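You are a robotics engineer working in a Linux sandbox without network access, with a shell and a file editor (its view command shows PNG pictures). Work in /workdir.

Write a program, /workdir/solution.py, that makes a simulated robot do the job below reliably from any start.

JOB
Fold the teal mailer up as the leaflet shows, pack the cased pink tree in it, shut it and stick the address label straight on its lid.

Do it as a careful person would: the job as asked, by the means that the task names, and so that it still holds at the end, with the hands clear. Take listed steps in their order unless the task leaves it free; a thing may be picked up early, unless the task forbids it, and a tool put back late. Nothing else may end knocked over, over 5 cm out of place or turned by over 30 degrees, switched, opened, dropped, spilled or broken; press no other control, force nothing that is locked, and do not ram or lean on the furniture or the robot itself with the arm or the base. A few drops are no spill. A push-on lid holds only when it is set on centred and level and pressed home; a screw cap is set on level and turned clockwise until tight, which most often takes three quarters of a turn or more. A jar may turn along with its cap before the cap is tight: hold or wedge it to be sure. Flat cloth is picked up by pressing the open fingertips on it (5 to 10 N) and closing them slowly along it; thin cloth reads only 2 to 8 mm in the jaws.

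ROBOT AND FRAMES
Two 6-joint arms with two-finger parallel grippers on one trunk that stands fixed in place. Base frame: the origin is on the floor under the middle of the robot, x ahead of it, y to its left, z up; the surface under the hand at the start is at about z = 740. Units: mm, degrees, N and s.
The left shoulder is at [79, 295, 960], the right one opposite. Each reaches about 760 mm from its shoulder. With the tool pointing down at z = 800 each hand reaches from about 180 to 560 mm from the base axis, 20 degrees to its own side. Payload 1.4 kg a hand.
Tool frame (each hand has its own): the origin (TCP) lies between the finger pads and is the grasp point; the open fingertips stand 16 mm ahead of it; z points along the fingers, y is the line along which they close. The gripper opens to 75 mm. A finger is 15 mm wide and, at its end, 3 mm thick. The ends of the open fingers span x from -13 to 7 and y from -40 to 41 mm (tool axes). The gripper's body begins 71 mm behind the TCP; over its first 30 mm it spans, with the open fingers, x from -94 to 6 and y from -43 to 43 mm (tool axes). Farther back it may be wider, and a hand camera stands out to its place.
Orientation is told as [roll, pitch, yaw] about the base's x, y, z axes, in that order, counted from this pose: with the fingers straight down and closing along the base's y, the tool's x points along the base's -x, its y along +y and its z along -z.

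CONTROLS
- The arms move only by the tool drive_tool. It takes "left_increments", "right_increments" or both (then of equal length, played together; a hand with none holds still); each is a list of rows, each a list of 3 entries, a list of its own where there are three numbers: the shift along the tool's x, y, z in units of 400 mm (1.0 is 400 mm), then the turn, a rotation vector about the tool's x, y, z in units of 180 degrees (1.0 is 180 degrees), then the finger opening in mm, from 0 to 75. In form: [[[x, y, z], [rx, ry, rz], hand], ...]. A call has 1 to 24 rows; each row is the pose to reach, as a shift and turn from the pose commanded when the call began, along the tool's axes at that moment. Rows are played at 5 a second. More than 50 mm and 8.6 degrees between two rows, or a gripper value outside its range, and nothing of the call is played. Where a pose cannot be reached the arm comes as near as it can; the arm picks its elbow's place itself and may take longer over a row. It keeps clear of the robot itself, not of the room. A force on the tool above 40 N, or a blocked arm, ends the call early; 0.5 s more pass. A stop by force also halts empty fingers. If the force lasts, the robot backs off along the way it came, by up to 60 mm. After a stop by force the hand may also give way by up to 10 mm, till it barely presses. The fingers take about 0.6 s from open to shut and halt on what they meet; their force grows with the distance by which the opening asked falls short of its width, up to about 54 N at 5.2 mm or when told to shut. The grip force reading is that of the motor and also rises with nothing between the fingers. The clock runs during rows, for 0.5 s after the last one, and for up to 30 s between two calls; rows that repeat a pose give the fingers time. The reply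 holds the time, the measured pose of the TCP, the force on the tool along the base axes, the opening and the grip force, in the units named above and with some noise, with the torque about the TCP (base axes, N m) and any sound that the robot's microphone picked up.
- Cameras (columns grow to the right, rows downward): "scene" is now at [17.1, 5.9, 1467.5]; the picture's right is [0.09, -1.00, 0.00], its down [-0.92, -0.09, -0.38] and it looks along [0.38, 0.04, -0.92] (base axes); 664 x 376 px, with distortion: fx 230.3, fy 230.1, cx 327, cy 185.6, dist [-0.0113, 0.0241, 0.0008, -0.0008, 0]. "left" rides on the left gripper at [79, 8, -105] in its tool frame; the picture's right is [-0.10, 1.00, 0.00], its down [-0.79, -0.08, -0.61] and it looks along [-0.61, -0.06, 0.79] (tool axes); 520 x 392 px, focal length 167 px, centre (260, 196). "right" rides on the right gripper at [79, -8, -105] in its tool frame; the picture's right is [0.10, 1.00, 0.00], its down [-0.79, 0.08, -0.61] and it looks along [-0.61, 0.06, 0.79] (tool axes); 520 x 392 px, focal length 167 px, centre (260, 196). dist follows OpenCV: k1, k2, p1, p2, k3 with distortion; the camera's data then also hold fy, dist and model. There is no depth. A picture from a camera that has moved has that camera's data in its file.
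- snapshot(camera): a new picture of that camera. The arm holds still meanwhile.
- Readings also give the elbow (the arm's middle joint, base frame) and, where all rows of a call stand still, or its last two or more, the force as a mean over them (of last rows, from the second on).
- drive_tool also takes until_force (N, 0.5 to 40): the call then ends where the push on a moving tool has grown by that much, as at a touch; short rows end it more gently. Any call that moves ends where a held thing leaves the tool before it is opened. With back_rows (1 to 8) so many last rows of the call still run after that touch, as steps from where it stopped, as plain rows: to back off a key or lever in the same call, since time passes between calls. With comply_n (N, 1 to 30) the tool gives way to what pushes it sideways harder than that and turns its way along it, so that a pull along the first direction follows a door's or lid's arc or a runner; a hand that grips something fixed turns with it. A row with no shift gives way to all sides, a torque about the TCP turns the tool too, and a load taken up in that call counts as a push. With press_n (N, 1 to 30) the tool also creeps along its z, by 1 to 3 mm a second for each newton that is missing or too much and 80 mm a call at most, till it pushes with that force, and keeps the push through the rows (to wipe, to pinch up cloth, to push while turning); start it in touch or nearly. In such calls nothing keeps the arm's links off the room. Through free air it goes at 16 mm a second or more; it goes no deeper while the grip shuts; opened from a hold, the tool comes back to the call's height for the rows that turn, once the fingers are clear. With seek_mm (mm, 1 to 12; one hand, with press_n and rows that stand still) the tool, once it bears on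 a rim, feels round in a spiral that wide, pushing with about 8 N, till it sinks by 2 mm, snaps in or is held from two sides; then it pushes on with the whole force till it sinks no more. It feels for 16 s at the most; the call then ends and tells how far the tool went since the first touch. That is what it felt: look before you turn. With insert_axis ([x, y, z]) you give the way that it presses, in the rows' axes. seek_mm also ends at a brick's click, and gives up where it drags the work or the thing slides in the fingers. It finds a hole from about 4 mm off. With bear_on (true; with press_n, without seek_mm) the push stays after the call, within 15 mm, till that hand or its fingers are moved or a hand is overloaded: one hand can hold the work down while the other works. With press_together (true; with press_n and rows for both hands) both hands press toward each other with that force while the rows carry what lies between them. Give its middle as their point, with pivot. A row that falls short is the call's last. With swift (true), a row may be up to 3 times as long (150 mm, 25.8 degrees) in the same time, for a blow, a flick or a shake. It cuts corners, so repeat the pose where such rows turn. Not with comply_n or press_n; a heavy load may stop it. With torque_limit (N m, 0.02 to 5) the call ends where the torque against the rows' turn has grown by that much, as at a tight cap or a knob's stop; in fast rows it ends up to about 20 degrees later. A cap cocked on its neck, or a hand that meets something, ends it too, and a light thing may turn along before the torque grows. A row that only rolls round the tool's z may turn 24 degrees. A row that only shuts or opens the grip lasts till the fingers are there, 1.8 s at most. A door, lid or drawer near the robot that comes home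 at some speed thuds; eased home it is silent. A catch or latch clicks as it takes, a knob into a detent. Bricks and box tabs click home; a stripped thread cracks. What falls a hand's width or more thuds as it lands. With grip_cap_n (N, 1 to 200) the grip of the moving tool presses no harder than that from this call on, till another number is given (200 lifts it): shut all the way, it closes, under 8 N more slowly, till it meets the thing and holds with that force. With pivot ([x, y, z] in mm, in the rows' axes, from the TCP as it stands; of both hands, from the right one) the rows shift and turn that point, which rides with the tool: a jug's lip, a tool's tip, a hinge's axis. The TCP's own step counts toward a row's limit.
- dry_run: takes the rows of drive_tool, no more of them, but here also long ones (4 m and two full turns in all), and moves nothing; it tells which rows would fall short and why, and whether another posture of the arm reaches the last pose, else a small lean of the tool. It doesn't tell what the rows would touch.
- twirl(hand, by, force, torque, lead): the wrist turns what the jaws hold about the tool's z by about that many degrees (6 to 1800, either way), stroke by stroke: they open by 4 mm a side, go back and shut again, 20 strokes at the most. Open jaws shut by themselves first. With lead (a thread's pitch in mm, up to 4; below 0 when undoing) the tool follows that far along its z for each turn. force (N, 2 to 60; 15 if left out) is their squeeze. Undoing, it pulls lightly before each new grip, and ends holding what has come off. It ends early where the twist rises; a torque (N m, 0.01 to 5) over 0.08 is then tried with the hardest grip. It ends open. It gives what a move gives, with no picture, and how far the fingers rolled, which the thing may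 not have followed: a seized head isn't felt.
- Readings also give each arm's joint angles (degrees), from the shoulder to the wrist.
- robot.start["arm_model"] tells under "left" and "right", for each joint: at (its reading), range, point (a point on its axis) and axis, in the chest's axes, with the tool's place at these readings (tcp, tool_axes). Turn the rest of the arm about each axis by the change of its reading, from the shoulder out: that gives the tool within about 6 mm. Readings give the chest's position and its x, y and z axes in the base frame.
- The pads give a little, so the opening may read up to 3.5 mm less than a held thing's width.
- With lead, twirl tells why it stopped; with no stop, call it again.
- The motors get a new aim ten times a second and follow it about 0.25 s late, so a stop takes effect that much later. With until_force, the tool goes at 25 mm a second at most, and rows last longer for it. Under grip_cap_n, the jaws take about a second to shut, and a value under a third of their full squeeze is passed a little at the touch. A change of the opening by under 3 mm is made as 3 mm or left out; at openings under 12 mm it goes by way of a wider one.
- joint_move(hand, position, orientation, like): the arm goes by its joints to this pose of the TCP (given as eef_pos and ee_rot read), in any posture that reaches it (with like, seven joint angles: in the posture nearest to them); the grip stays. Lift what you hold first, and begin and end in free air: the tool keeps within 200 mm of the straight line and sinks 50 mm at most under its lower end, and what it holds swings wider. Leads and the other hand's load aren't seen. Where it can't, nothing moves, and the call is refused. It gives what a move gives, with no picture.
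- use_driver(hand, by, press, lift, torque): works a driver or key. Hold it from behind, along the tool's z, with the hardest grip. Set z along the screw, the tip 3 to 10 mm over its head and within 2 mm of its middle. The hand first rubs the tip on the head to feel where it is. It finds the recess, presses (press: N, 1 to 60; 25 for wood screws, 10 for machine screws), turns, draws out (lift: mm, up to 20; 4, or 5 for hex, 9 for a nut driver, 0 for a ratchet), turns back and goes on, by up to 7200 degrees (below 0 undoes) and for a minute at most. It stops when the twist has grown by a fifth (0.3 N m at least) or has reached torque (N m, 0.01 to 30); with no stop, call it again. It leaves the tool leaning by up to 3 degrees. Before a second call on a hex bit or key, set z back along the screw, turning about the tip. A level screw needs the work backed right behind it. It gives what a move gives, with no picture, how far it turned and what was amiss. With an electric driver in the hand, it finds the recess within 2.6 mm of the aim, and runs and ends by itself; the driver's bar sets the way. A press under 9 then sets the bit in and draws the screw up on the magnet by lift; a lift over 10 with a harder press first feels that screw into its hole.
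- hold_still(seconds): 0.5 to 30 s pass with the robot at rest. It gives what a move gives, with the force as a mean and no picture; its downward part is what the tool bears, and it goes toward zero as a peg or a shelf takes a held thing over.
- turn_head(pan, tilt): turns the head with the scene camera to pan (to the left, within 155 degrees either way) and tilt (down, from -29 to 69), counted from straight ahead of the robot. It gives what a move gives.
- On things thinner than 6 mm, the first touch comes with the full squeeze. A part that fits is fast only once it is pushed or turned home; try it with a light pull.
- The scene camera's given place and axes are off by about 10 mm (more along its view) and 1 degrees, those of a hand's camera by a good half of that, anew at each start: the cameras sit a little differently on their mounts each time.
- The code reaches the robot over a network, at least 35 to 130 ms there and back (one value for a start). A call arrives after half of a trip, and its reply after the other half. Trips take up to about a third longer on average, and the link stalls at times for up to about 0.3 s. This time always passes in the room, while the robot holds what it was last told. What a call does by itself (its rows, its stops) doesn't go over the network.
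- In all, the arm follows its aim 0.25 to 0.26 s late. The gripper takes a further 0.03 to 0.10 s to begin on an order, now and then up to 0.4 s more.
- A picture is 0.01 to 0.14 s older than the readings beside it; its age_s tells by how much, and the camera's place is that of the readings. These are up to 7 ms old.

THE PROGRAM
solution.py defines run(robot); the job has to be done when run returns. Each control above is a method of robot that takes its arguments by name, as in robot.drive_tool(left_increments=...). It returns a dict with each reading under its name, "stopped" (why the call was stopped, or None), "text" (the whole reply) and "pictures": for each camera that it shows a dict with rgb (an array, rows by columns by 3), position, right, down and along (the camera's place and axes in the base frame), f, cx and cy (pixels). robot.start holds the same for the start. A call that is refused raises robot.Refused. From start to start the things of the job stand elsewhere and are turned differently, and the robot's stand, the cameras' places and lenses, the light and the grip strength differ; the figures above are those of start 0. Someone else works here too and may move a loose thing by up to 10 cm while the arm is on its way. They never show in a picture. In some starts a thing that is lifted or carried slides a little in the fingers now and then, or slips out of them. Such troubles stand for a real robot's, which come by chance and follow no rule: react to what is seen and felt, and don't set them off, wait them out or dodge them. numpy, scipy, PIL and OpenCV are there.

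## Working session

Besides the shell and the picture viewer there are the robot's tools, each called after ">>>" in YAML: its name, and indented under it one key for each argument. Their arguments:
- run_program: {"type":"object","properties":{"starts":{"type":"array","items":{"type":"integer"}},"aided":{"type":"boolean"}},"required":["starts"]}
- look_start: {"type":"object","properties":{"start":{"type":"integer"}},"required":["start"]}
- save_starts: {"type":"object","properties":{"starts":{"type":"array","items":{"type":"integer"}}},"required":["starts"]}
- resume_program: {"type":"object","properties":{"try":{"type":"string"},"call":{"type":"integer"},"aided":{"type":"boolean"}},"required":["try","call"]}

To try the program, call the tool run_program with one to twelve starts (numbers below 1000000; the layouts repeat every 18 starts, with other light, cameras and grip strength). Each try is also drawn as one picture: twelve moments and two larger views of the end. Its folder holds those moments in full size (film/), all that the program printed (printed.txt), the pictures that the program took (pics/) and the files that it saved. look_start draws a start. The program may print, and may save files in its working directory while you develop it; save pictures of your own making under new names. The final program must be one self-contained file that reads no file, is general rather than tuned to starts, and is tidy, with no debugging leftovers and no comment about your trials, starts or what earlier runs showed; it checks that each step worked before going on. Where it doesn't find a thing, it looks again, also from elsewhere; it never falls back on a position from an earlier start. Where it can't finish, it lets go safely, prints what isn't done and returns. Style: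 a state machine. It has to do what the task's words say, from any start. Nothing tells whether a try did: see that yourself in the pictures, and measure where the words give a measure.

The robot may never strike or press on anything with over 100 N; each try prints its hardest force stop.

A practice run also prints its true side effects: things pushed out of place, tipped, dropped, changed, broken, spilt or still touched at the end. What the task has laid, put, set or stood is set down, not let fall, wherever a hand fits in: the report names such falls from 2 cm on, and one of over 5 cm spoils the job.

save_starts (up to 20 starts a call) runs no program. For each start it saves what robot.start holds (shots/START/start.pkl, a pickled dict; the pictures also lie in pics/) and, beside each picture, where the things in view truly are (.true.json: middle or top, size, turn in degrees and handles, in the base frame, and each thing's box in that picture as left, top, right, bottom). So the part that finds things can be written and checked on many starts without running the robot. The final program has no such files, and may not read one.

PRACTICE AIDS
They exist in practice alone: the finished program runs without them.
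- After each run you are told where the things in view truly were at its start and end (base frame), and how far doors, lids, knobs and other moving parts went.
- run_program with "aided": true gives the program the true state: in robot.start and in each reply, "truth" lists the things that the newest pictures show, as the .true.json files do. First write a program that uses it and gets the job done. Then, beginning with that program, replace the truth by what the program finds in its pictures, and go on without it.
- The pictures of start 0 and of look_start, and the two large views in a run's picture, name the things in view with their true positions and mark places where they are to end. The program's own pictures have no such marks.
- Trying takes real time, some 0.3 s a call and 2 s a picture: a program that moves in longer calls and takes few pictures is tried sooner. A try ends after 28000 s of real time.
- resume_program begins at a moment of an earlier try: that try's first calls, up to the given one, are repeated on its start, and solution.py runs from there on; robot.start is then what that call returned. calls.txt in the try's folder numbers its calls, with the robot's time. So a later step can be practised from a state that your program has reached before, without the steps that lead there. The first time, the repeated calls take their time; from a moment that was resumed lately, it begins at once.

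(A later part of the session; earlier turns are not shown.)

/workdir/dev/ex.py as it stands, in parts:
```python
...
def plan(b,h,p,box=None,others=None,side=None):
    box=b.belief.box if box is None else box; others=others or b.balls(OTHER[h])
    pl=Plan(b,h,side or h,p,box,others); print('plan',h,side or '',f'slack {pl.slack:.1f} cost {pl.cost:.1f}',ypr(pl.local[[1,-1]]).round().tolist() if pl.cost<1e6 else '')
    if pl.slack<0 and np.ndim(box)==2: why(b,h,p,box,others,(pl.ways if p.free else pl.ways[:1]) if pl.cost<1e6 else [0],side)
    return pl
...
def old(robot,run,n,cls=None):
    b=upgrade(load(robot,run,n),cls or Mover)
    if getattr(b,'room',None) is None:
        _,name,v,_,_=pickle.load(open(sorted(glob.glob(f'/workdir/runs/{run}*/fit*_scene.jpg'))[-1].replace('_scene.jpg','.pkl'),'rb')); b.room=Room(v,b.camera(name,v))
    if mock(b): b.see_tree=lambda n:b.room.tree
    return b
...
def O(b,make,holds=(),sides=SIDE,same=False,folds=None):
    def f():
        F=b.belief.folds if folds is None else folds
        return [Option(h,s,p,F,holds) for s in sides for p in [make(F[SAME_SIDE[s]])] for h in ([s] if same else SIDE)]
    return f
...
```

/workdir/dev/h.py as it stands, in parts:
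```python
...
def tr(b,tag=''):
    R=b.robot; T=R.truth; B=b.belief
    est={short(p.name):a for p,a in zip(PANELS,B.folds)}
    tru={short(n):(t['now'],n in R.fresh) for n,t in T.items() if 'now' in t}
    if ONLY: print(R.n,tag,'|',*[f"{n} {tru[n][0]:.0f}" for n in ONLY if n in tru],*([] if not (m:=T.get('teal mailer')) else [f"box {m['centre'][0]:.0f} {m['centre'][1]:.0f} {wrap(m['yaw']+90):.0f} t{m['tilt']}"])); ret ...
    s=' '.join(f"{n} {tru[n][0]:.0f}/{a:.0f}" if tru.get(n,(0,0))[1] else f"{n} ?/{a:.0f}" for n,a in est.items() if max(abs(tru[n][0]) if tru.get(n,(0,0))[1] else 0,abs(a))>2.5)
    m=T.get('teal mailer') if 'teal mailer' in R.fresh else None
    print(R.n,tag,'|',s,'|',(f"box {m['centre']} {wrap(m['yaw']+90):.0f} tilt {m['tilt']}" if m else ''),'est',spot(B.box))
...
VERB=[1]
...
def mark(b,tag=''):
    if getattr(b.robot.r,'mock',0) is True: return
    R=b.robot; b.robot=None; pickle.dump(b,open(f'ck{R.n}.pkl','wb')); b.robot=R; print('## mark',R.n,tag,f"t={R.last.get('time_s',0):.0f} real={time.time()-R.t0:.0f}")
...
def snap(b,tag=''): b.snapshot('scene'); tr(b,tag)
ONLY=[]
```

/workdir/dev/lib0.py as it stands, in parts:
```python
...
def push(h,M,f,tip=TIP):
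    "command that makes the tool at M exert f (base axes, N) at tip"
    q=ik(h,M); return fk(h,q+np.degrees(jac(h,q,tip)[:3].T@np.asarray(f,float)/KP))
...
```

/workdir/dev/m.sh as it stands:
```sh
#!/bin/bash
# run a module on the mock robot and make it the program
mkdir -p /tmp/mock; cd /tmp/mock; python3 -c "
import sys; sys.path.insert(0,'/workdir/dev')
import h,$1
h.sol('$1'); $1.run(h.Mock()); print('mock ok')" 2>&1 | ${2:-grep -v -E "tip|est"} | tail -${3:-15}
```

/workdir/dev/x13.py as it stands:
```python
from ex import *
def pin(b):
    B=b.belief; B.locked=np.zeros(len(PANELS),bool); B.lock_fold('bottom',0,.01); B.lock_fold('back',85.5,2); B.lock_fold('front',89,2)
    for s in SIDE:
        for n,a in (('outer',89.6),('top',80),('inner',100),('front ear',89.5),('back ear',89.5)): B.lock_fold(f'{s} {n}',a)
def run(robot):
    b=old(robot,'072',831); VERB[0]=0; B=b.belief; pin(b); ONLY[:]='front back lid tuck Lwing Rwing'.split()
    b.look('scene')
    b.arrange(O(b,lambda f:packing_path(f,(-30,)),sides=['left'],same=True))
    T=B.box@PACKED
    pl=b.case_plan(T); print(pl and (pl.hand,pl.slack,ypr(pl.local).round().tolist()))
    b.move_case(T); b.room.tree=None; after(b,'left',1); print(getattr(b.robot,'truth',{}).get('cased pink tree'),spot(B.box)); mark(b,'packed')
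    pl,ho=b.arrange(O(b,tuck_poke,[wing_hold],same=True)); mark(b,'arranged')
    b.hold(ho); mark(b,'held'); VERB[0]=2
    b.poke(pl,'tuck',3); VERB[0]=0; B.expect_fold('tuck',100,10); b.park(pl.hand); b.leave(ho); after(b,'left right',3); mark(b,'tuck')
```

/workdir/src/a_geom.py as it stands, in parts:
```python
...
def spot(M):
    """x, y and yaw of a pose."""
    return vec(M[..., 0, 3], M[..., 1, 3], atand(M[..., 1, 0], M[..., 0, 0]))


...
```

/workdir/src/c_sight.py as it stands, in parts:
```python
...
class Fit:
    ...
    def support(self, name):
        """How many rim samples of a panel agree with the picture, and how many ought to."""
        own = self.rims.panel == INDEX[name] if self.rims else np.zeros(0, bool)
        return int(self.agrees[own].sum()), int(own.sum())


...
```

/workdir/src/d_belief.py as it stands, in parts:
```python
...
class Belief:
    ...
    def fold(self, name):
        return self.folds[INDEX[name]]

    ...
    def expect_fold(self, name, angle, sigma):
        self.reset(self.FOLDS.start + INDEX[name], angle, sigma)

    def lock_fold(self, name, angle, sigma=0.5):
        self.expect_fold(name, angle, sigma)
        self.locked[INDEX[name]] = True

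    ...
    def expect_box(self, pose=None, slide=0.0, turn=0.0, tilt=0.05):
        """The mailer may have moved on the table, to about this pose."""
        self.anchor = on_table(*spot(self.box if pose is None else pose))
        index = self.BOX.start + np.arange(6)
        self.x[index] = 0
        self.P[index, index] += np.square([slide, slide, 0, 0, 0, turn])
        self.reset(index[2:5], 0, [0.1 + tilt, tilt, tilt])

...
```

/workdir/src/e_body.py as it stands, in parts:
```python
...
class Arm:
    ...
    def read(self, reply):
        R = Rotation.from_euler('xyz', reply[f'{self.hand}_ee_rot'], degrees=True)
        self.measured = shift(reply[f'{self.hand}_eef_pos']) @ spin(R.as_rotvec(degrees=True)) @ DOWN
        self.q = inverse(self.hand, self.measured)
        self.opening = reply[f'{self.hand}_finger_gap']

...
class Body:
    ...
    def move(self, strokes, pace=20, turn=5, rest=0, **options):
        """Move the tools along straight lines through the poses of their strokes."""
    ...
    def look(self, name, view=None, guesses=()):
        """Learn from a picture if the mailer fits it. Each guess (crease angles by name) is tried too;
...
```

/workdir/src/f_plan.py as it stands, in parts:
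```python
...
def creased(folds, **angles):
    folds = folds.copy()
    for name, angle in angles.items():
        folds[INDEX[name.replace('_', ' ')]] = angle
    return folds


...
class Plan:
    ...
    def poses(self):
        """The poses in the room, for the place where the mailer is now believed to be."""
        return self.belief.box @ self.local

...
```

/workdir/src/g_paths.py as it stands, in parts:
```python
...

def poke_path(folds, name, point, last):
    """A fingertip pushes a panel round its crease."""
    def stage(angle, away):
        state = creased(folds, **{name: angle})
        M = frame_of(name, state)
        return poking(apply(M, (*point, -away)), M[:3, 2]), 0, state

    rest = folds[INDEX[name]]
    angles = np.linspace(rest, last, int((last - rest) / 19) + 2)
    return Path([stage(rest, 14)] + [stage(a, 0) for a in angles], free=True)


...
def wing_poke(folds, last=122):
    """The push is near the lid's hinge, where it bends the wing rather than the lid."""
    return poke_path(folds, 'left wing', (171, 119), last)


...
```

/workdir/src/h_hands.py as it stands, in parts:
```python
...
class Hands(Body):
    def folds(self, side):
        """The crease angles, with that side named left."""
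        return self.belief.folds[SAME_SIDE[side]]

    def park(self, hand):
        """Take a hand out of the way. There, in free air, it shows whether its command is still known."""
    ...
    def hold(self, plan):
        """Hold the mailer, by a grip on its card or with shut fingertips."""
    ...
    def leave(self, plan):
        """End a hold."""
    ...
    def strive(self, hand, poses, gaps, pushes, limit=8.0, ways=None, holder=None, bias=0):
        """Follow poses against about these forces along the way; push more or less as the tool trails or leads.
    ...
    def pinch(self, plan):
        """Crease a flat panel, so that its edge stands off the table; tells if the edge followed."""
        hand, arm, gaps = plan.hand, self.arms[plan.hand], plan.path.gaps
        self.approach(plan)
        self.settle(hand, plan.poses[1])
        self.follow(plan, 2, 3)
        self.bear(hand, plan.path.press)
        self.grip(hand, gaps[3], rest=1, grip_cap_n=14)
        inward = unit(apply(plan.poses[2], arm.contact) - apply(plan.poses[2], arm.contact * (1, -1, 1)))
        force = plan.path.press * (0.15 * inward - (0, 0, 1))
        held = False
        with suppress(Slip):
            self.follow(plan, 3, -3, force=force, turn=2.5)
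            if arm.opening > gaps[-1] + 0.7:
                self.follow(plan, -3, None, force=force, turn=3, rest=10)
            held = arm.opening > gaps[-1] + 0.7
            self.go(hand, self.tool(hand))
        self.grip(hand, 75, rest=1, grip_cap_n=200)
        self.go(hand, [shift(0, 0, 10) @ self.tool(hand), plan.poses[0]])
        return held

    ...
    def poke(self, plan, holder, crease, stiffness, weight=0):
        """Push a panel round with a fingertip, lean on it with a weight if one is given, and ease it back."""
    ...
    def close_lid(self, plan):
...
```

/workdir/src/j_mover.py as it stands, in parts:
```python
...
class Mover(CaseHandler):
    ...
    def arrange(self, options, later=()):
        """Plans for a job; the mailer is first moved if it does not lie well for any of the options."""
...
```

```bash
cd /workdir; cat runs/086_start8/printed.txt | head -70; ls runs/086_start8 runs/086_start8/pics | tr '\n' ' '; cat dev/mont.py dev/crop.py
```

```text
 use left left 3 [[60.0, 50.0, -10.0], [60.0, 50.0, -10.0]] hold [-59.5  50.   35.3] [ 90. -34.  -1.] 4 at [356.5 -20.   10.9]
   fit 950 right 0.55 73
950  | back 86 lid 1 tuck 74 Lwing 0 Rwing 0 box 354 -13 11 t0
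   fit 951 scene 0.90 127
951  | back 86 lid 1 tuck 74 Lwing 0 Rwing 0 box 354 -13 11 t0
   fit 963 left 0.75 199
963  | back 86 lid 1 tuck 74 Lwing 0 Rwing 0 box 354 -13 11 t0
967 lag 4.0 push 0.0 gap 0.0 tip [ 72.8 122.4 107.7] | back 86 lid 3 tuck 74 Lwing 5 Rwing 0 box 354 -13 11 t0
969 lag 3.0 push 1.4 gap 0.0 tip [ 58.7 121.8 108. ] | back 88 lid 6 tuck 74 Lwing 12 Rwing 0 box 354 -13 11 t0
971 lag 3.2 push 2.3 gap 0.0 tip [ 48.1 114.9 109.5] | back 91 lid 10 tuck 74 Lwing 15 Rwing 0 box 354 -13 11 t0
973 lag 1.7 push 3.4 gap 0.0 tip [ 41.2 103.6 113.8] | back 91 lid 14 tuck 74 Lwing 21 Rwing 0 box 354 -13 11 t1
975 lag 1.6 push 4.2 gap 0.0 tip [ 43.5  92.5 117.8] | back 91 lid 15 tuck 74 Lwing 19 Rwing 0 box 354 -13 11 t1
977 lag -5.2 push 5.1 gap 0.0 tip [ 46.2  79.3 121.4] | back 91 lid 15 tuck 74 Lwing 8 Rwing 0 box 353 -14 11 t1
979 lag -5.1 push 3.3 gap 0.0 tip [ 49.2  75.2 114.9] | back 91 lid 15 tuck 74 Lwing 8 Rwing 0 box 351 -17 9 t0
981 lag -13.9 push 1.9 gap 0.0 tip [ 51.   59.6 112.6] | back 91 lid 14 tuck 74 Lwing 8 Rwing 0 box 350 -21 8 t0
990 wing | back 91 lid 4 tuck 74 Lwing 7 Rwing 0 box 349 -16 11 t0
[348.9 -22.5  11.5] [91.9 88.   9.7 78.8]
## mark 990 left t=1671 real=82
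 use right right 2 [[-75.0, 40.0, 20.0], [-75.0, 40.0, 20.0]] hold [-57.9  38.   35.3] [-90. -42.  -2.] 0 at [348.9 -22.5  11.5]
   fit 993 left 0.40 125
993  | back 91 lid 4 tuck 74 Lwing 7 Rwing 0 box 349 -16 11 t0
   fit 994 scene 0.91 129
994  | back 91 lid 4 tuck 74 Lwing 7 Rwing 0 box 349 -16 11 t0
   fit 1007 right 0.39 89
1007  | back 91 lid 4 tuck 74 Lwing 7 Rwing 0 box 348 -15 12 t2
   fit 1008 scene 0.92 119
1008  | back 91 lid 4 tuck 74 Lwing 7 Rwing 0 box 348 -15 12 t2
1013 lag -0.4 push 0.0 gap 0.0 tip [  56.4 -123.6  104.9] | back 91 lid 4 tuck 74 Lwing 7 Rwing 3 box 348 -15 12 t2
1015 lag 2.8 push 0.6 gap 0.0 tip [  47.5 -121.2  104.5] | back 91 lid 7 tuck 74 Lwing 7 Rwing 9 box 348 -15 12 t2
1017 lag 7.0 push 1.5 gap 0.0 tip [  39.8 -118.6  103.8] | back 91 lid 10 tuck 74 Lwing 7 Rwing 16 box 348 -15 12 t2
1019 lag 0.1 push 2.5 gap 0.0 tip [  33.3 -115.7  102.5] | back 91 lid 10 tuck 74 Lwing 7 Rwing 26 box 348 -15 12 t2
1021 lag -1.6 push 2.9 gap 0.0 tip [  23.  -105.6  101.6] | back 91 lid 10 tuck 74 Lwing 7 Rwing 48 box 348 -15 12 t2
1023 lag -2.3 push 3.0 gap 0.0 tip [ 15.1 -94.  101.1] | back 91 lid 7 tuck 74 Lwing 7 Rwing 71 box 348 -16 12 t2
1025 lag -2.1 push 2.7 gap 0.0 tip [ 10.7 -82.3 100.5] | back 91 lid 4 tuck 74 Lwing 7 Rwing 90 box 348 -15 12 t2
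1027 lag -1.5 push 2.4 gap 0.0 tip [ 12.3 -70.6 100.8] | back 91 lid 3 tuck 74 Lwing 7 Rwing 105 box 348 -15 12 t2
1029 lag -1.9 push 2.2 gap 0.0 tip [ 20.  -60.3 102.7] | back 91 lid 0 tuck 74 Lwing 7 Rwing 120 box 349 -14 13 t1
1038 wing | back 91 lid 2 tuck 74 Lwing 7 Rwing 67 box 348 -15 13 t0
[348.7 -21.3  12.9] [90.6 88.9  6.6 79.5]
## mark 1038 right t=1736 real=174
 use left left 0 [[-90.0, -28.0, -14.0], [-90.0, -28.0, 5.0]] at [348.7 -21.3  12.9]
## mark 1038 arranged t=1736 real=174
   fit 1041 left 0.64 85
1041  | back 91 lid 2 tuck 74 Lwing 7 Rwing 67 box 348 -15 13 t0
1052 lag -1.8 push 2.0 gap 35.6 tip [ 39.3 -10.9 170.2] | back 91 lid 3 tuck 91 Lwing 7 Rwing 67 box 348 -15 13 t0
1054 lag -3.5 push 3.1 gap 35.6 tip [ 39.5 -10.2 160.3] | back 91 lid 4 tuck 110 Lwing 7 Rwing 67 box 348 -15 13 t0
1056 lag -3.3 push 3.4 gap 29.6 tip [ 37.5 -10.4 154.4] | back 91 lid 6 tuck 123 Lwing 7 Rwing 67 box 348 -15 13 t0
1058 lag -3.4 push 3.7 gap 29.8 tip [ 17.2 -10.7 147.2] | back 91 lid 17 tuck 123 Lwing 7 Rwing 67 box 348 -15 13 t0
1060 lag 8.4 push 3.1 gap 29.2 tip [ 10.1 -12.6 141.3] | back 91 lid 19 tuck 132 Lwing 7 Rwing 67 box 345 -16 13 t0
1062 lag 5.9 push 3.6 gap 29.4 tip [  7.4 -12.8 140.8] | back 91 lid 19 tuck 132 Lwing 7 Rwing 68 box 343 -17 13 t0
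1064 lag 4.7 push 4.1 gap 29.6 tip [  6.1 -12.8 140.4] | back 91 lid 20 tuck 131 Lwing 7 Rwing 69 box 343 -17 13 t0
  STOP 1065 stopped in row 2 (left hand): the held thing left the tool; the commanded pose is now the measured one
Traceback (most recent call last):
  File "/workdir/dev/x23.py", line 11, in run
    b.close_lid(pl); VERB[0]=0; B.lock_fold('lid',90,2); b.park(pl.hand); snap(b,'end'); mark(b,'shut')
    ~~~~~~~~~~~^^^^
  File "/workdir/src/h_hands.py", line 286, in close_lid
    self.strive(hand, plan.poses[i:i + 1], gaps[i], 1.3, 5, ways[i:i + 1], bias=push * inward[i])
    ~~~~~~~~~~~^^^^^^^^^^^^^^^^^^^^^^^^^^^^^^^^^^^^^^^^^^^^^^^^^^^^^^^^^^^^^^^^^^^^^^^^^^^^^^^^^^
  File "/workdir/src/h_hands.py", line 101, in strive
    self.braced(hand, pose, gap, force * way + bias, holder, pace=10, turn=4, rest=1)
    ~~~~~~~~~~~^^^^^^^^^^^^^^^^^^^^^^^^^^^^^^^^^^^^^^^^^^^^^^^^^^^^^^^^^^^^^^^^^^^^^^
  File "/workdir/src/h_hands.py", line 89, in braced
    self.move({**strokes, hand: stroke}, **options)
    ~~~~~~~~~^^^^^^^^^^^^^^^^^^^^^^^^^^^^^^^^^^^^^^
  File "/workdir/src/e_body.py", line 177, in move
    return self.play({hand: [np.concatenate(p) for p in zip(*parts[hand])] for hand in parts}, rest, **options)
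runs/086_start8: calls.txt ck1038.pkl ck990.pkl film film.png fit1007.pkl fit1007_right.jpg fit1008.pkl fit1008_scene.jpg fit1038.pkl fit1038_scene.jpg fit1041.pkl fit1041_left.jpg fit947.pkl fit947_scene.jpg fit950.pkl fit950_right.jpg fit951.pkl fit951_scene.jpg fit963.pkl fit963_left.jpg fit990.pkl fit990_scene.jpg fit993.pkl fit993_left.jpg fit994.pkl fit994_scene.jpg pics printed.txt solution.py  runs/086_start8/pics: 1025_scene.json 1025_scene.png 1026_scene.json 1026_scene.png 1029_right.json 1029_right.png 1030_scene.json 1030_scene.png 1042_left.json 1042_left.png 1046_scene.json 1046_scene.png 1048_scene.json 1048_scene.png 1050_scene.json 1050_scene.png 1052_scene.json 1052_scene.png 1054_scene.json 1054_scene.png 1056_scene.json 1056_scene.png 1058_scene.json 1058_scene.png 1060_scene.json 1060_scene.png 1069_scene.json 1069_scene.png 1072_left.json 1072_left.png 1073_scene.json 1073_scene.png 1086_right.json 1086_right.png 1087_scene.json 1087_scene.png 1092_scene.json 1092_scene.png 1094_scene.json 1094_scene.png 1096_scene.json 1096_scene.png 1098_scene.json 1098_scene.png 1100_scene.json 1100_scene.png 1102_scene.json 1102_scene.png 1104_scene.json 1104_scene.png 1106_scene.json 1106_scene.png 1108_scene.json 1108_scene.png 1117_scene.json 1117_scene.png 1120_left.json 1120_left.png 1131_scene.json 1131_scene.png 1133_scene.json 1133_scene.png 1135_scene.json 1135_scene.png 1137_scene.json 1137_scene.png 1139_scene.json 1139_scene.png 1141_scene.json 1141_scene.png 1143_scene.json 1143_scene.png import sys,cv2,numpy as np,glob,os
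# usage: mont.py out cols scale files...
def mont(out,cols,sc,files):
    ims=[]
    for f in files:
        im=cv2.imread(f) if isinstance(f,str) else f
        im=cv2.resize(im,None,fx=sc,fy=sc,interpolation=cv2.INTER_CUBIC if sc>1 else cv2.INTER_AREA)
        if isinstance(f,str): cv2.putText(im,os.path.basename(f)[:-4],(3,14),0,0.5,(0,255,255),1)
        ims.append(im)
    H=max(i.shape[0] for i in ims);W=max(i.shape[1] for i in ims)
    rows=(len(ims)+cols-1)//cols
    o=np.zeros((rows*H,cols*W,3),np.uint8)
    for k,i in enumerate(ims): o[k//cols*H:k//cols*H+i.shape[0],k%cols*W:k%cols*W+i.shape[1]]=i
    cv2.imwrite(out,o)
if __name__=='__main__': mont(sys.argv[1],int(sys.argv[2]),float(sys.argv[3]),sys.argv[4:])
import cv2,glob,sys
sys.path.insert(0,'/workdir/dev'); from mont import mont
# crop.py pattern first last x0 y0 x1 y1 scale cols
import os; R=sorted(glob.glob("/workdir/runs/"+os.environ.get("R","")+"*"))[-1]; a=sys.argv; fs=sorted(glob.glob(f'{R}/pics/*{a[1]}.png'))[int(a[2]):int(a[3]) or None]; x0,y0,x1,y1=map(int,a[4:8]); ims=[]
for f in fs:
    im=cv2.imread(f)[y0:y1,x0:x1].copy(); im=cv2.resize(im,None,fx=float(a[8]),fy=float(a[8]),interpolation=cv2.INTER_CUBIC); cv2.putText(im,f.split('/')[-1][:-4],(3,14),0,.5,(0,255,255),1); ims.append(im)
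mont('/workdir/w/a.png',int(a[9]),1,ims)
```

View /workdir/runs/086_start8/film.png

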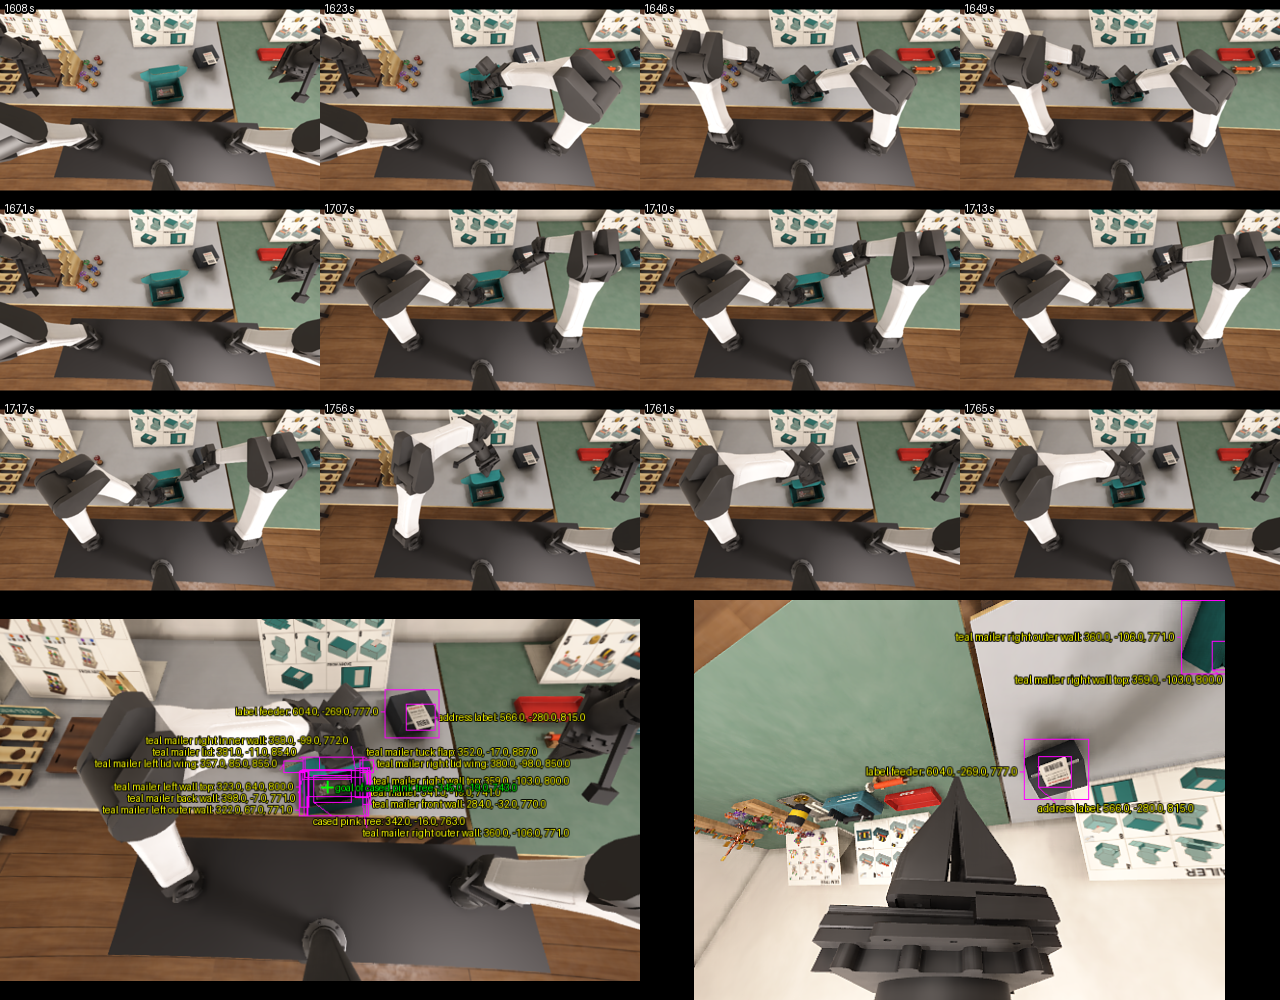

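```bash
cd /workdir; python3 - <<'E'
p='src/g_paths.py'; s=open(p).read()
s=s.replace('''def poke_path(folds, name, point, last):
    """A fingertip pushes a panel round its crease."""
    def stage(angle, away):
        state = creased(folds, **{name: angle})
''','''def poke_path(folds, name, point, last, yielding=lambda angle: {}):
    """A fingertip pushes a panel round its crease; other creases may yield to the push."""
    def stage(angle, away):
        state = creased(folds, **{name: angle}, **(yielding(angle) if angle > rest else {}))
''')
s=s.replace('''    """The push is near the lid's hinge, where it bends the wing rather than the lid."""
    return poke_path(folds, 'left wing', (171, 119), last)''','''    """The push is near the lid's hinge, where it leans the lid least."""
    return poke_path(folds, 'left wing', (171, 119), last,
                     lambda angle: {'back': 91, 'lid': np.interp(angle, (55, 90, 120), (10, 4, 0))})''')
open(p,'w').write(s)
p='src/h_hands.py'; s=open(p).read()
s=s.replace("self.strive(hand, plan.poses[i:i + 1], gaps[i], 1.3, 5, ways[i:i + 1], bias=push * inward[i])","self.strive(hand, plan.poses[i:i + 1], gaps[i], 1.3, 5, ways[i:i + 1], bias=push * inward[i])")
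s=s.replace('''        self.move({**strokes, hand: stroke}, **options)
''','''        with suppress(Slip):
            self.move({**strokes, hand: stroke}, **options)
''') if 0 else s
open(p,'w').write(s)
E
cat > dev/x23.py <<'E'
from x13 import *
from k_label import *
def wings(b,s,F=None): return O(b,wing_poke,[front_hold],same=True,sides=[s],folds=F)
def run(robot):
    b=old(robot,'075',946,Labeller); VERB[0]=0; B=b.belief; pin(b); ONLY[:]='back lid tuck Lwing Rwing'.split(); B.expect_fold('tuck',74,3); b.look('scene')
    for s in SIDE:
        pl,ho=b.arrange(wings(b,s),[wings(b,OTHER[s])()] if s=='left' else []); VERB[0]=2
        b.hold(ho)
        b.poke(pl,ho,'left wing',3); VERB[0]=0; B.expect_fold(f'{s} wing',68,5); B.expect_fold('lid',2,3); B.lock_fold('back',90.5,1); b.park(pl.hand); b.leave(ho); B.expect_box(None,3,2); b.park(ho.hand); f=b.look('scene',guesses=[{f'{s} wing':8}]); tr(b,'wing'); print(spot(B.box),B.folds[1:5],B.fold(f'{s} wing'),f.support(f'{s} wing')); mark(b,s)
    pl,ho=b.arrange(O(b,lid_close,same=True)); mark(b,'arranged'); VERB[0]=2
    b.close_lid(pl); VERB[0]=0; B.lock_fold('lid',90,2); b.park(pl.hand); snap(b,'end'); mark(b,'shut')
E
grep -n "def support" -A8 src/c_sight.py; dev/m.sh x23 "grep -v est" 30
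```

```text
225:    def support(self, name):
226-        """How many rim samples of a panel agree with the picture, and how many ought to."""
227-        own = self.rims.panel == INDEX[name] if self.rims else np.zeros(0, bool)
228-        return int(self.agrees[own].sum()), int(own.sum())
229-
230-
231-def top_view(view, camera, image, cells, height=TABLE):
232-    """An image laid flat on a level plane, and where the picture covers it."""
233-    pixels = view.project(camera, vec(cells[..., 0], cells[..., 1], height))
 use left left 2 [[60.0, 40.0, -20.0], [60.0, 40.0, -20.0]] hold [-59.6 -26.   35.3] [ 90. -24.  -1.] 1 at [356.9 -19.9  10.9]
984 wing |
[356.9 -19.9  10.9] [90.  90.5  2.  74. ] 68.0 (50, 50)
 use right right 2 [[-75.0, 40.0, 20.0], [-75.0, 40.0, 20.0]] hold [-59.   38.   35.3] [-90. -24.   0.] 7 at [356.9 -19.9  10.9]
1019 wing |
[356.9 -19.9  10.9] [90.  90.5  2.  74. ] 68.0 (50, 50)
spot [400.  20.  30.] 11s
 use left left 12 [[-90.0, -28.0, -17.0], [-90.0, -28.0, 7.0]] at [400.  20.  30.]
1064 end |
mock ok
```

>>> resume_program:
  try: "086_start8"
  call: 946
  aided: true

```text
start 8: the program crashed; ended at 1823 s after 141 calls; force stops 0; side effects: post box lid is still touched; post box flap is still touched; picture: runs/087_start8/film.png
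truly, at the start (base frame, mm): teal mailer middle [401.0, 14.0, 741.0], turned -96.0 degrees; cased pink tree middle [578.0, 191.0, 760.0], turned 142.0 degrees; teal mailer inside top [405.0, 14.0, 743.0], turned -96.0 degrees; address label middle [566.0, -280.0, 815.0], turned -73.0 degrees; orange carnelian tree middle [371.0, 485.0, 772.0], turned -90.0 degrees; yellow citrine tree middle [406.0, 425.0, 772.0], turned -90.0 degrees; purple amethyst tree middle [451.0, 485.0, 772.0], turned -90.0 degrees; blue sodalite tree middle [486.0, 425.0, 772.0], turned -90.0 degrees; stepped side middle [483.0, 551.0, 850.0], turned -90.0 degrees; stepped side middle [483.0, 599.0, 850.0], turned -90.0 degrees; slotted block middle [484.0, 575.0, 750.0], turned -90.0 degrees; green aventurine tree middle [536.0, 485.0, 772.0], turned -90.0 degrees; new roller middle [531.0, -750.0, 766.0], turned -90.0 degrees; roller cradle middle [531.0, -745.0, 752.0], turned -90.0 degrees; red garnet tree middle [571.0, 425.0, 772.0], turned -90.0 degrees; teal mailer left inner wall middle [421.0, 195.0, 741.0], turned to 0.0 degrees (shut 90.0, open 0.0)
truly, at the end (base frame, mm): teal mailer middle [354.0, 2.0, 742.0], turned -99.0 degrees; cased pink tree middle [357.0, 3.0, 764.0], turned 80.0 degrees; teal mailer inside top [358.0, 1.0, 743.0], turned -99.0 degrees; address label middle [566.0, -280.0, 815.0], turned -73.0 degrees; teal mailer tuck flap middle [366.0, 0.0, 885.0], turned to 140.2 degrees (shut 90.0, open 0.0); teal mailer lid middle [392.0, -5.0, 855.0], turned to 16.6 degrees (shut 90.0, open 0.0); teal mailer right lid wing middle [360.0, -86.0, 850.0], turned to 67.8 degrees (shut 90.0, open 0.0); teal mailer left lid wing middle [402.0, 92.0, 854.0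], turned to 18.3 degrees (shut 90.0, open 0.0); teal mailer right wall top middle [339.0, -82.0, 801.0], turned to 80.6 degrees (shut 90.0, open 0.0); teal mailer left wall top middle [367.0, 86.0, 801.0], turned to 79.2 degrees (shut 90.0, open 0.0); teal mailer back wall middle [411.0, -8.0, 771.0], turned to 91.3 degrees (shut 90.0, open 0.0); teal mailer front wall middle [295.0, 11.0, 770.0], turned to 89.6 degrees (shut 90.0, open 0.0); teal mailer right inner wall middle [340.0, -79.0, 773.0], turned to 98.6 degrees (shut 90.0, open 0.0); teal mailer left inner wall middle [367.0, 82.0, 773.0], turned to 99.9 degrees (shut 90.0, open 0.0); teal mailer right outer wall middle [339.0, -86.0, 771.0], turned to 89.6 degrees (shut 90.0, open 0.0); teal mailer right back ear middle [372.0, -88.0, 769.0], turned to 89.5 degrees (shut 90.0, open 0.0)
truly, parts that move: teal mailer left inner wall turns from 90 (shut) to 0 (open) degrees: 0 at the start, 0 to 100.1 on the way, 99.9 at the end; teal mailer right lid wing turns from 90 (shut) to 0 (open) degrees: 0.5 at the start, 0.5 to 119.4 on the way, 67.8 at the end; teal mailer left lid wing turns from 90 (shut) to 0 (open) degrees: 0.5 at the start, 0.5 to 38.5 on the way, 18.3 at the end; teal mailer right wall top turns from 90 (shut) to 0 (open) degrees: 80.4 at the start, 80.4 to 80.6 on the way, 80.6 at the end; teal mailer front wall turns from 90 (shut) to 0 (open) degrees: 89.8 at the start, 89.3 to 89.9 on the way, 89.6 at the end; teal mailer right inner wall turns from 90 (shut) to 0 (open) degrees: 98.8 at the start, 98.6 to 98.8 on the way, 98.6 at the end; teal mailer right outer wall turns from 90 (shut) to 0 (open) degrees: 89.6 at the start, 89.6 to 89.6 on the way, 89.6 at the end; teal mailer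 lid turns from 90 (shut) to 0 (open) degrees: 0.7 at the start, -6.3 to 19.4 on the way, 16.6 at the end
6 lag -6.2 push 4.1 gap 29.2 tip [ 37.2  12.4 152.6] | back 91 lid 5 tuck 123 Lwing 23 Rwing 68 box 366 -5 -10 t0
1078 lag -3.5 push 3.7 gap 29.4 tip [ 18.1  13.4 146.1] | back 91 lid 17 tuck 125 Lwing 23 Rwing 68 box 366 -5 -10 t0
1080 lag 6.7 push 3.1 gap 29.4 tip [  7.3  16.7 141.3] | back 91 lid 19 tuck 132 Lwing 22 Rwing 68 box 360 -2 -9 t0
1082 lag 4.2 push 3.5 gap 29.6 tip [  4.7  16.7 140.8] | back 91 lid 19 tuck 132 Lwing 21 Rwing 68 box 357 -2 -9 t0
1084 lag 3.6 push 3.7 gap 29.6 tip [  4.   16.7 140.7] | back 91 lid 19 tuck 132 Lwing 20 Rwing 68 box 357 -2 -9 t0
1086 lag 3.1 push 4.0 gap 29.6 tip [  3.6  16.6 140.5] | back 91 lid 19 tuck 132 Lwing 20 Rwing 69 box 357 -2 -9 t0
  STOP 1087 stopped in row 3 (right hand): the held thing left the tool; the commanded pose is now the measured one
Traceback (most recent call last):
  File "/workdir/dev/x23.py", line 11, in run
    b.close_lid(pl); VERB[0]=0; B.lock_fold('lid',90,2); b.park(pl.hand); snap(b,'end'); mark(b,'shut')
    ~~~~~~~~~~~^^^^
  File "/workdir/src/h_hands.py", line 286, in close_lid
    self.strive(hand, plan.poses[i:i + 1], gaps[i], 1.3, 5, ways[i:i + 1], bias=push * inward[i])
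    ~~~~~~~~~~~^^^^^^^^^^^^^^^^^^^^^^^^^^^^^^^^^^^^^^^^^^^^^^^^^^^^^^^^^^^^^^^^^^^^^^^^^^^^^^^^^^
  File "/workdir/src/h_hands.py", line 101, in strive
    self.braced(hand, pose, gap, force * way + bias, holder, pace=10, turn=4, rest=1)
    ~~~~~~~~~~~^^^^^^^^^^^^^^^^^^^^^^^^^^^^^^^^^^^^^^^^^^^^^^^^^^^^^^^^^^^^^^^^^^^^^^
  File "/workdir/src/h_hands.py", line 89, in braced
    self.move({**strokes, hand: stroke}, **options)
    ~~~~~~~~~^^^^^^^^^^^^^^^^^^^^^^^^^^^^^^^^^^^^^^
  File "/workdir/src/e_body.py", line 177, in move
    return self.play({hand: [np.concatenate(p) for p in zip(*parts[hand])] for hand in parts}, rest, **options)
           ~~~~~~~~~^^^^^^^^^^^^^^^^^^^^^^^^^^^^^^^^^^^^^^^^^^^^^^^^^^^^^^^^^^^^^^^^^^^^^^^^^^^^^^^^^^^^^^^^^^^
  File "/workdir/dev/ex.py", line 59, in play
    r=_play(s,tracks,*a,**k)
  File "/workdir/src/e_body.py", line 152, in play
    raise (Slip if 'left the tool' in reason else Trouble)(f'a move ended early: {reason}')
e_body.Slip: a move ended early: stopped in row 3 (right hand): the held thing left the tool; the commanded pose is now the measured one
```

```bash
cd /workdir; cat runs/087_start8/printed.txt | grep -v -E "^\s+(File|r=|return|self|~|b\.|got)" | head -60 | cut -c1-150; ls runs/087_start8 | tr '\n' ' '
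```

```text
 use left left 3 [[60.0, 40.0, -20.0], [60.0, 40.0, -20.0]] hold [-59.5 -26.   35.3] [ 90. -24.  -1.] 0 at [356.5 -20.   10.9]
   fit 950 right 0.59 160
950  | back 86 lid 1 tuck 74 Lwing 0 Rwing 0 box 354 -13 11 t0
   fit 960 left 0.55 193
960  | back 86 lid 1 tuck 74 Lwing 0 Rwing 0 box 353 -14 10 t0
   fit 961 scene 0.95 124
961  | back 86 lid 1 tuck 74 Lwing 0 Rwing 0 box 353 -14 10 t0
965 lag 2.4 push 0.0 gap 0.0 tip [ 71.7 122.5 110. ] | back 86 lid 1 tuck 74 Lwing 3 Rwing 0 box 353 -14 10 t0
967 lag 6.7 push 1.0 gap 0.0 tip [ 47.5 121.  107.7] | back 86 lid 1 tuck 74 Lwing 14 Rwing 0 box 353 -14 10 t0
969 lag 3.8 push 2.0 gap 0.0 tip [ 44.6 120.8 107.4] | back 86 lid 1 tuck 74 Lwing 15 Rwing 0 box 352 -14 10 t0
971 lag -3.1 push 2.9 gap 0.0 tip [ 25.7 114.8 103.1] | back 86 lid 1 tuck 74 Lwing 38 Rwing 0 box 352 -14 10 t0
973 lag -6.0 push 2.7 gap 0.0 tip [ 12.1 104.9 100.7] | back 86 lid 1 tuck 74 Lwing 23 Rwing 0 box 352 -14 10 t0
975 lag -2.4 push 1.4 gap 0.0 tip [ 12.   95.4 104.2] | back 86 lid 1 tuck 74 Lwing 23 Rwing 0 box 352 -14 10 t0
977 lag -0.6 push 0.9 gap 0.0 tip [ 11.2  85.3 104.5] | back 86 lid 1 tuck 74 Lwing 23 Rwing 0 box 353 -14 10 t0
979 lag 5.3 push 1.0 gap 0.0 tip [ 13.9  77.3 103.3] | back 86 lid -3 tuck 74 Lwing 24 Rwing 0 box 355 -16 8 t0
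981 lag 3.0 push 2.4 gap 0.0 tip [ 16.9  76.  103.6] | back 86 lid -3 tuck 74 Lwing 23 Rwing 0 box 356 -16 8 t0
983 lag -3.3 push 3.4 gap 0.0 tip [ 30.   61.1 109.5] | back 86 lid -6 tuck 74 Lwing 28 Rwing 0 box 358 -18 6 t0
992 wing | back 84 lid -1 tuck 74 Lwing 24 Rwing 0 box 358 -17 7 t0
[359.7 -24.1   7.5] [ 88.6  88.9  -7.5 108.4] 80.5660699657055 (0, 0)
## mark 992 left t=1672 real=100
spot [360. -20. -10.] 32s
   fit 994 right 0.42 67
 use right right 2 [[-60.0, 40.0, 20.0], [-60.0, 40.0, 20.0]] hold [-60.1  55.   35.3] [-90. -10.   2.] 3 at [362.7 -19.   -9.8]
   fit 1016 left 0.53 174
1016  | back 84 lid -1 tuck 74 Lwing 23 Rwing 0 box 358 -12 -10 t0
   fit 1017 scene 0.93 119
1017  | back 84 lid -1 tuck 74 Lwing 23 Rwing 0 box 358 -12 -10 t0
   fit 1027 right 0.48 145
1027  | back 84 lid -1 tuck 74 Lwing 23 Rwing 0 box 359 -12 -10 t0
   fit 1028 scene 0.93 110
1028  | back 84 lid -1 tuck 74 Lwing 23 Rwing 0 box 359 -12 -10 t0
1033 lag 0.1 push 0.0 gap 0.0 tip [  72.7 -122.2  105.6] | back 84 lid 1 tuck 74 Lwing 23 Rwing 3 box 359 -12 -10 t0
1035 lag 5.1 push 0.7 gap 0.0 tip [  46.9 -122.1  105.4] | back 84 lid 1 tuck 74 Lwing 23 Rwing 13 box 359 -13 -10 t0
1037 lag 3.5 push 1.5 gap 0.0 tip [  45.1 -122.8  105.7] | back 84 lid 1 tuck 74 Lwing 23 Rwing 13 box 359 -13 -10 t0
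1039 lag -1.3 push 2.4 gap 0.0 tip [  29.4 -114.8  102.2] | back 84 lid 1 tuck 74 Lwing 23 Rwing 34 box 359 -13 -10 t0
1041 lag -2.6 push 2.5 gap 0.0 tip [  17.7 -106.6   99.6] | back 84 lid 6 tuck 74 Lwing 23 Rwing 55 box 359 -13 -10 t0
1043 lag -1.8 push 2.2 gap 0.0 tip [ 11.5 -96.9  99.4] | back 84 lid 4 tuck 74 Lwing 23 Rwing 71 box 359 -13 -10 t0
1045 lag -0.9 push 1.9 gap 0.0 tip [ 13.8 -84.4 102.9] | back 84 lid 2 tuck 74 Lwing 23 Rwing 87 box 359 -12 -10 t0
1047 lag -0.3 push 1.9 gap 0.0 tip [ 15.9 -72.8 104.2] | back 84 lid 0 tuck 74 Lwing 23 Rwing 103 box 360 -12 -10 t0
1049 lag -0.5 push 2.1 gap 0.0 tip [ 23.1 -61.  105.9] | back 84 lid -2 tuck 74 Lwing 23 Rwing 119 box 360 -12 -9 t0
1058 wing | back 91 lid -1 tuck 74 Lwing 23 Rwing 68 box 363 -10 -11 t0
[363.8 -16.7 -10.8] [ 90.2  90.5   0.9 117.9] 68.61244392449291 (20, 21)
## mark 1058 right t=1796 real=284
 use right right 1 [[90.0, -28.0, 19.0], [90.0, -28.0, -7.0]] at [363.8 -16.7 -10.8]
## mark 1058 arranged t=1796 real=284
   fit 1061 right 0.40 85
1061  | back 91 lid -1 tuck 74 Lwing 23 Rwing 68 box 363 -10 -11 t0
   fit 1062 scene 0.95 208
1062  | back 91 lid -1 tuck 74 Lwing 23 Rwing 68 box 363 -10 -11 t0
1072 lag 1.2 push 2.0 gap 33.2 tip [ 39.4  13.3 158.2] | back 91 lid 5 tuck 115 Lwing 23 Rwing 68 box 366 -5 -10 t0
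1074 lag -3.1 push 3.7 gap 33.2 tip [ 39.3  13.  154.7] | back 91 lid 5 tuck 120 Lwing 23 Rwing 68 box 366 -5 -10 t0
1076 lag -6.2 push 4.1 gap 29.2 tip [ 37.2  12.4 152.6] | back 91 lid 5 tuck 123 Lwing 23 Rwing 68 box 366 -5 -10 t0
1078 lag -3.5 push 3.7 gap 29.4 tip [ 18.1  13.4 146.1] | back 91 lid 17 tuck 125 Lwing 23 Rwing 68 box 366 -5 -10 t0
1080 lag 6.7 push 3.1 gap 29.4 tip [  7.3  16.7 141.3] | back 91 lid 19 tuck 132 Lwing 22 Rwing 68 box 360 -2 -9 t0
1082 lag 4.2 push 3.5 gap 29.6 tip [  4.7  16.7 140.8] | back 91 lid 19 tuck 132 Lwing 21 Rwing 68 box 357 -2 -9 t0
1084 lag 3.6 push 3.7 gap 29.6 tip [  4.   16.7 140.7] | back 91 lid 19 tuck 132 Lwing 20 Rwing 68 box 357 -2 -9 t0
1086 lag 3.1 push 4.0 gap 29.6 tip [  3.6  16.6 140.5] | back 91 lid 19 tuck 132 Lwing 20 Rwing 69 box 357 -2 -9 t0
  STOP 1087 stopped in row 3 (right hand): the held thing left the tool; the commanded pose is now the measured one
Traceback (most recent call last):
calls.txt ck1058.pkl ck992.pkl film film.png fit1013.pkl fit1013_scene.jpg fit1016.pkl fit1016_left.jpg fit1017.pkl fit1017_scene.jpg fit1027.pkl fit1027_right.jpg fit1028.pkl fit1028_scene.jpg fit1058.pkl fit1058_scene.jpg fit1061.pkl fit1061_right.jpg fit1062.pkl fit1062_scene.jpg fit947.pkl fit947_scene.jpg fit950.pkl fit950_right.jpg fit960.pkl fit960_left.jpg fit961.pkl fit961_scene.jpg fit992.pkl fit992_scene.jpg fit994.pkl fit994_right.jpg fit995.pkl fit995_scene.jpg pics printed.txt solution.py 
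```

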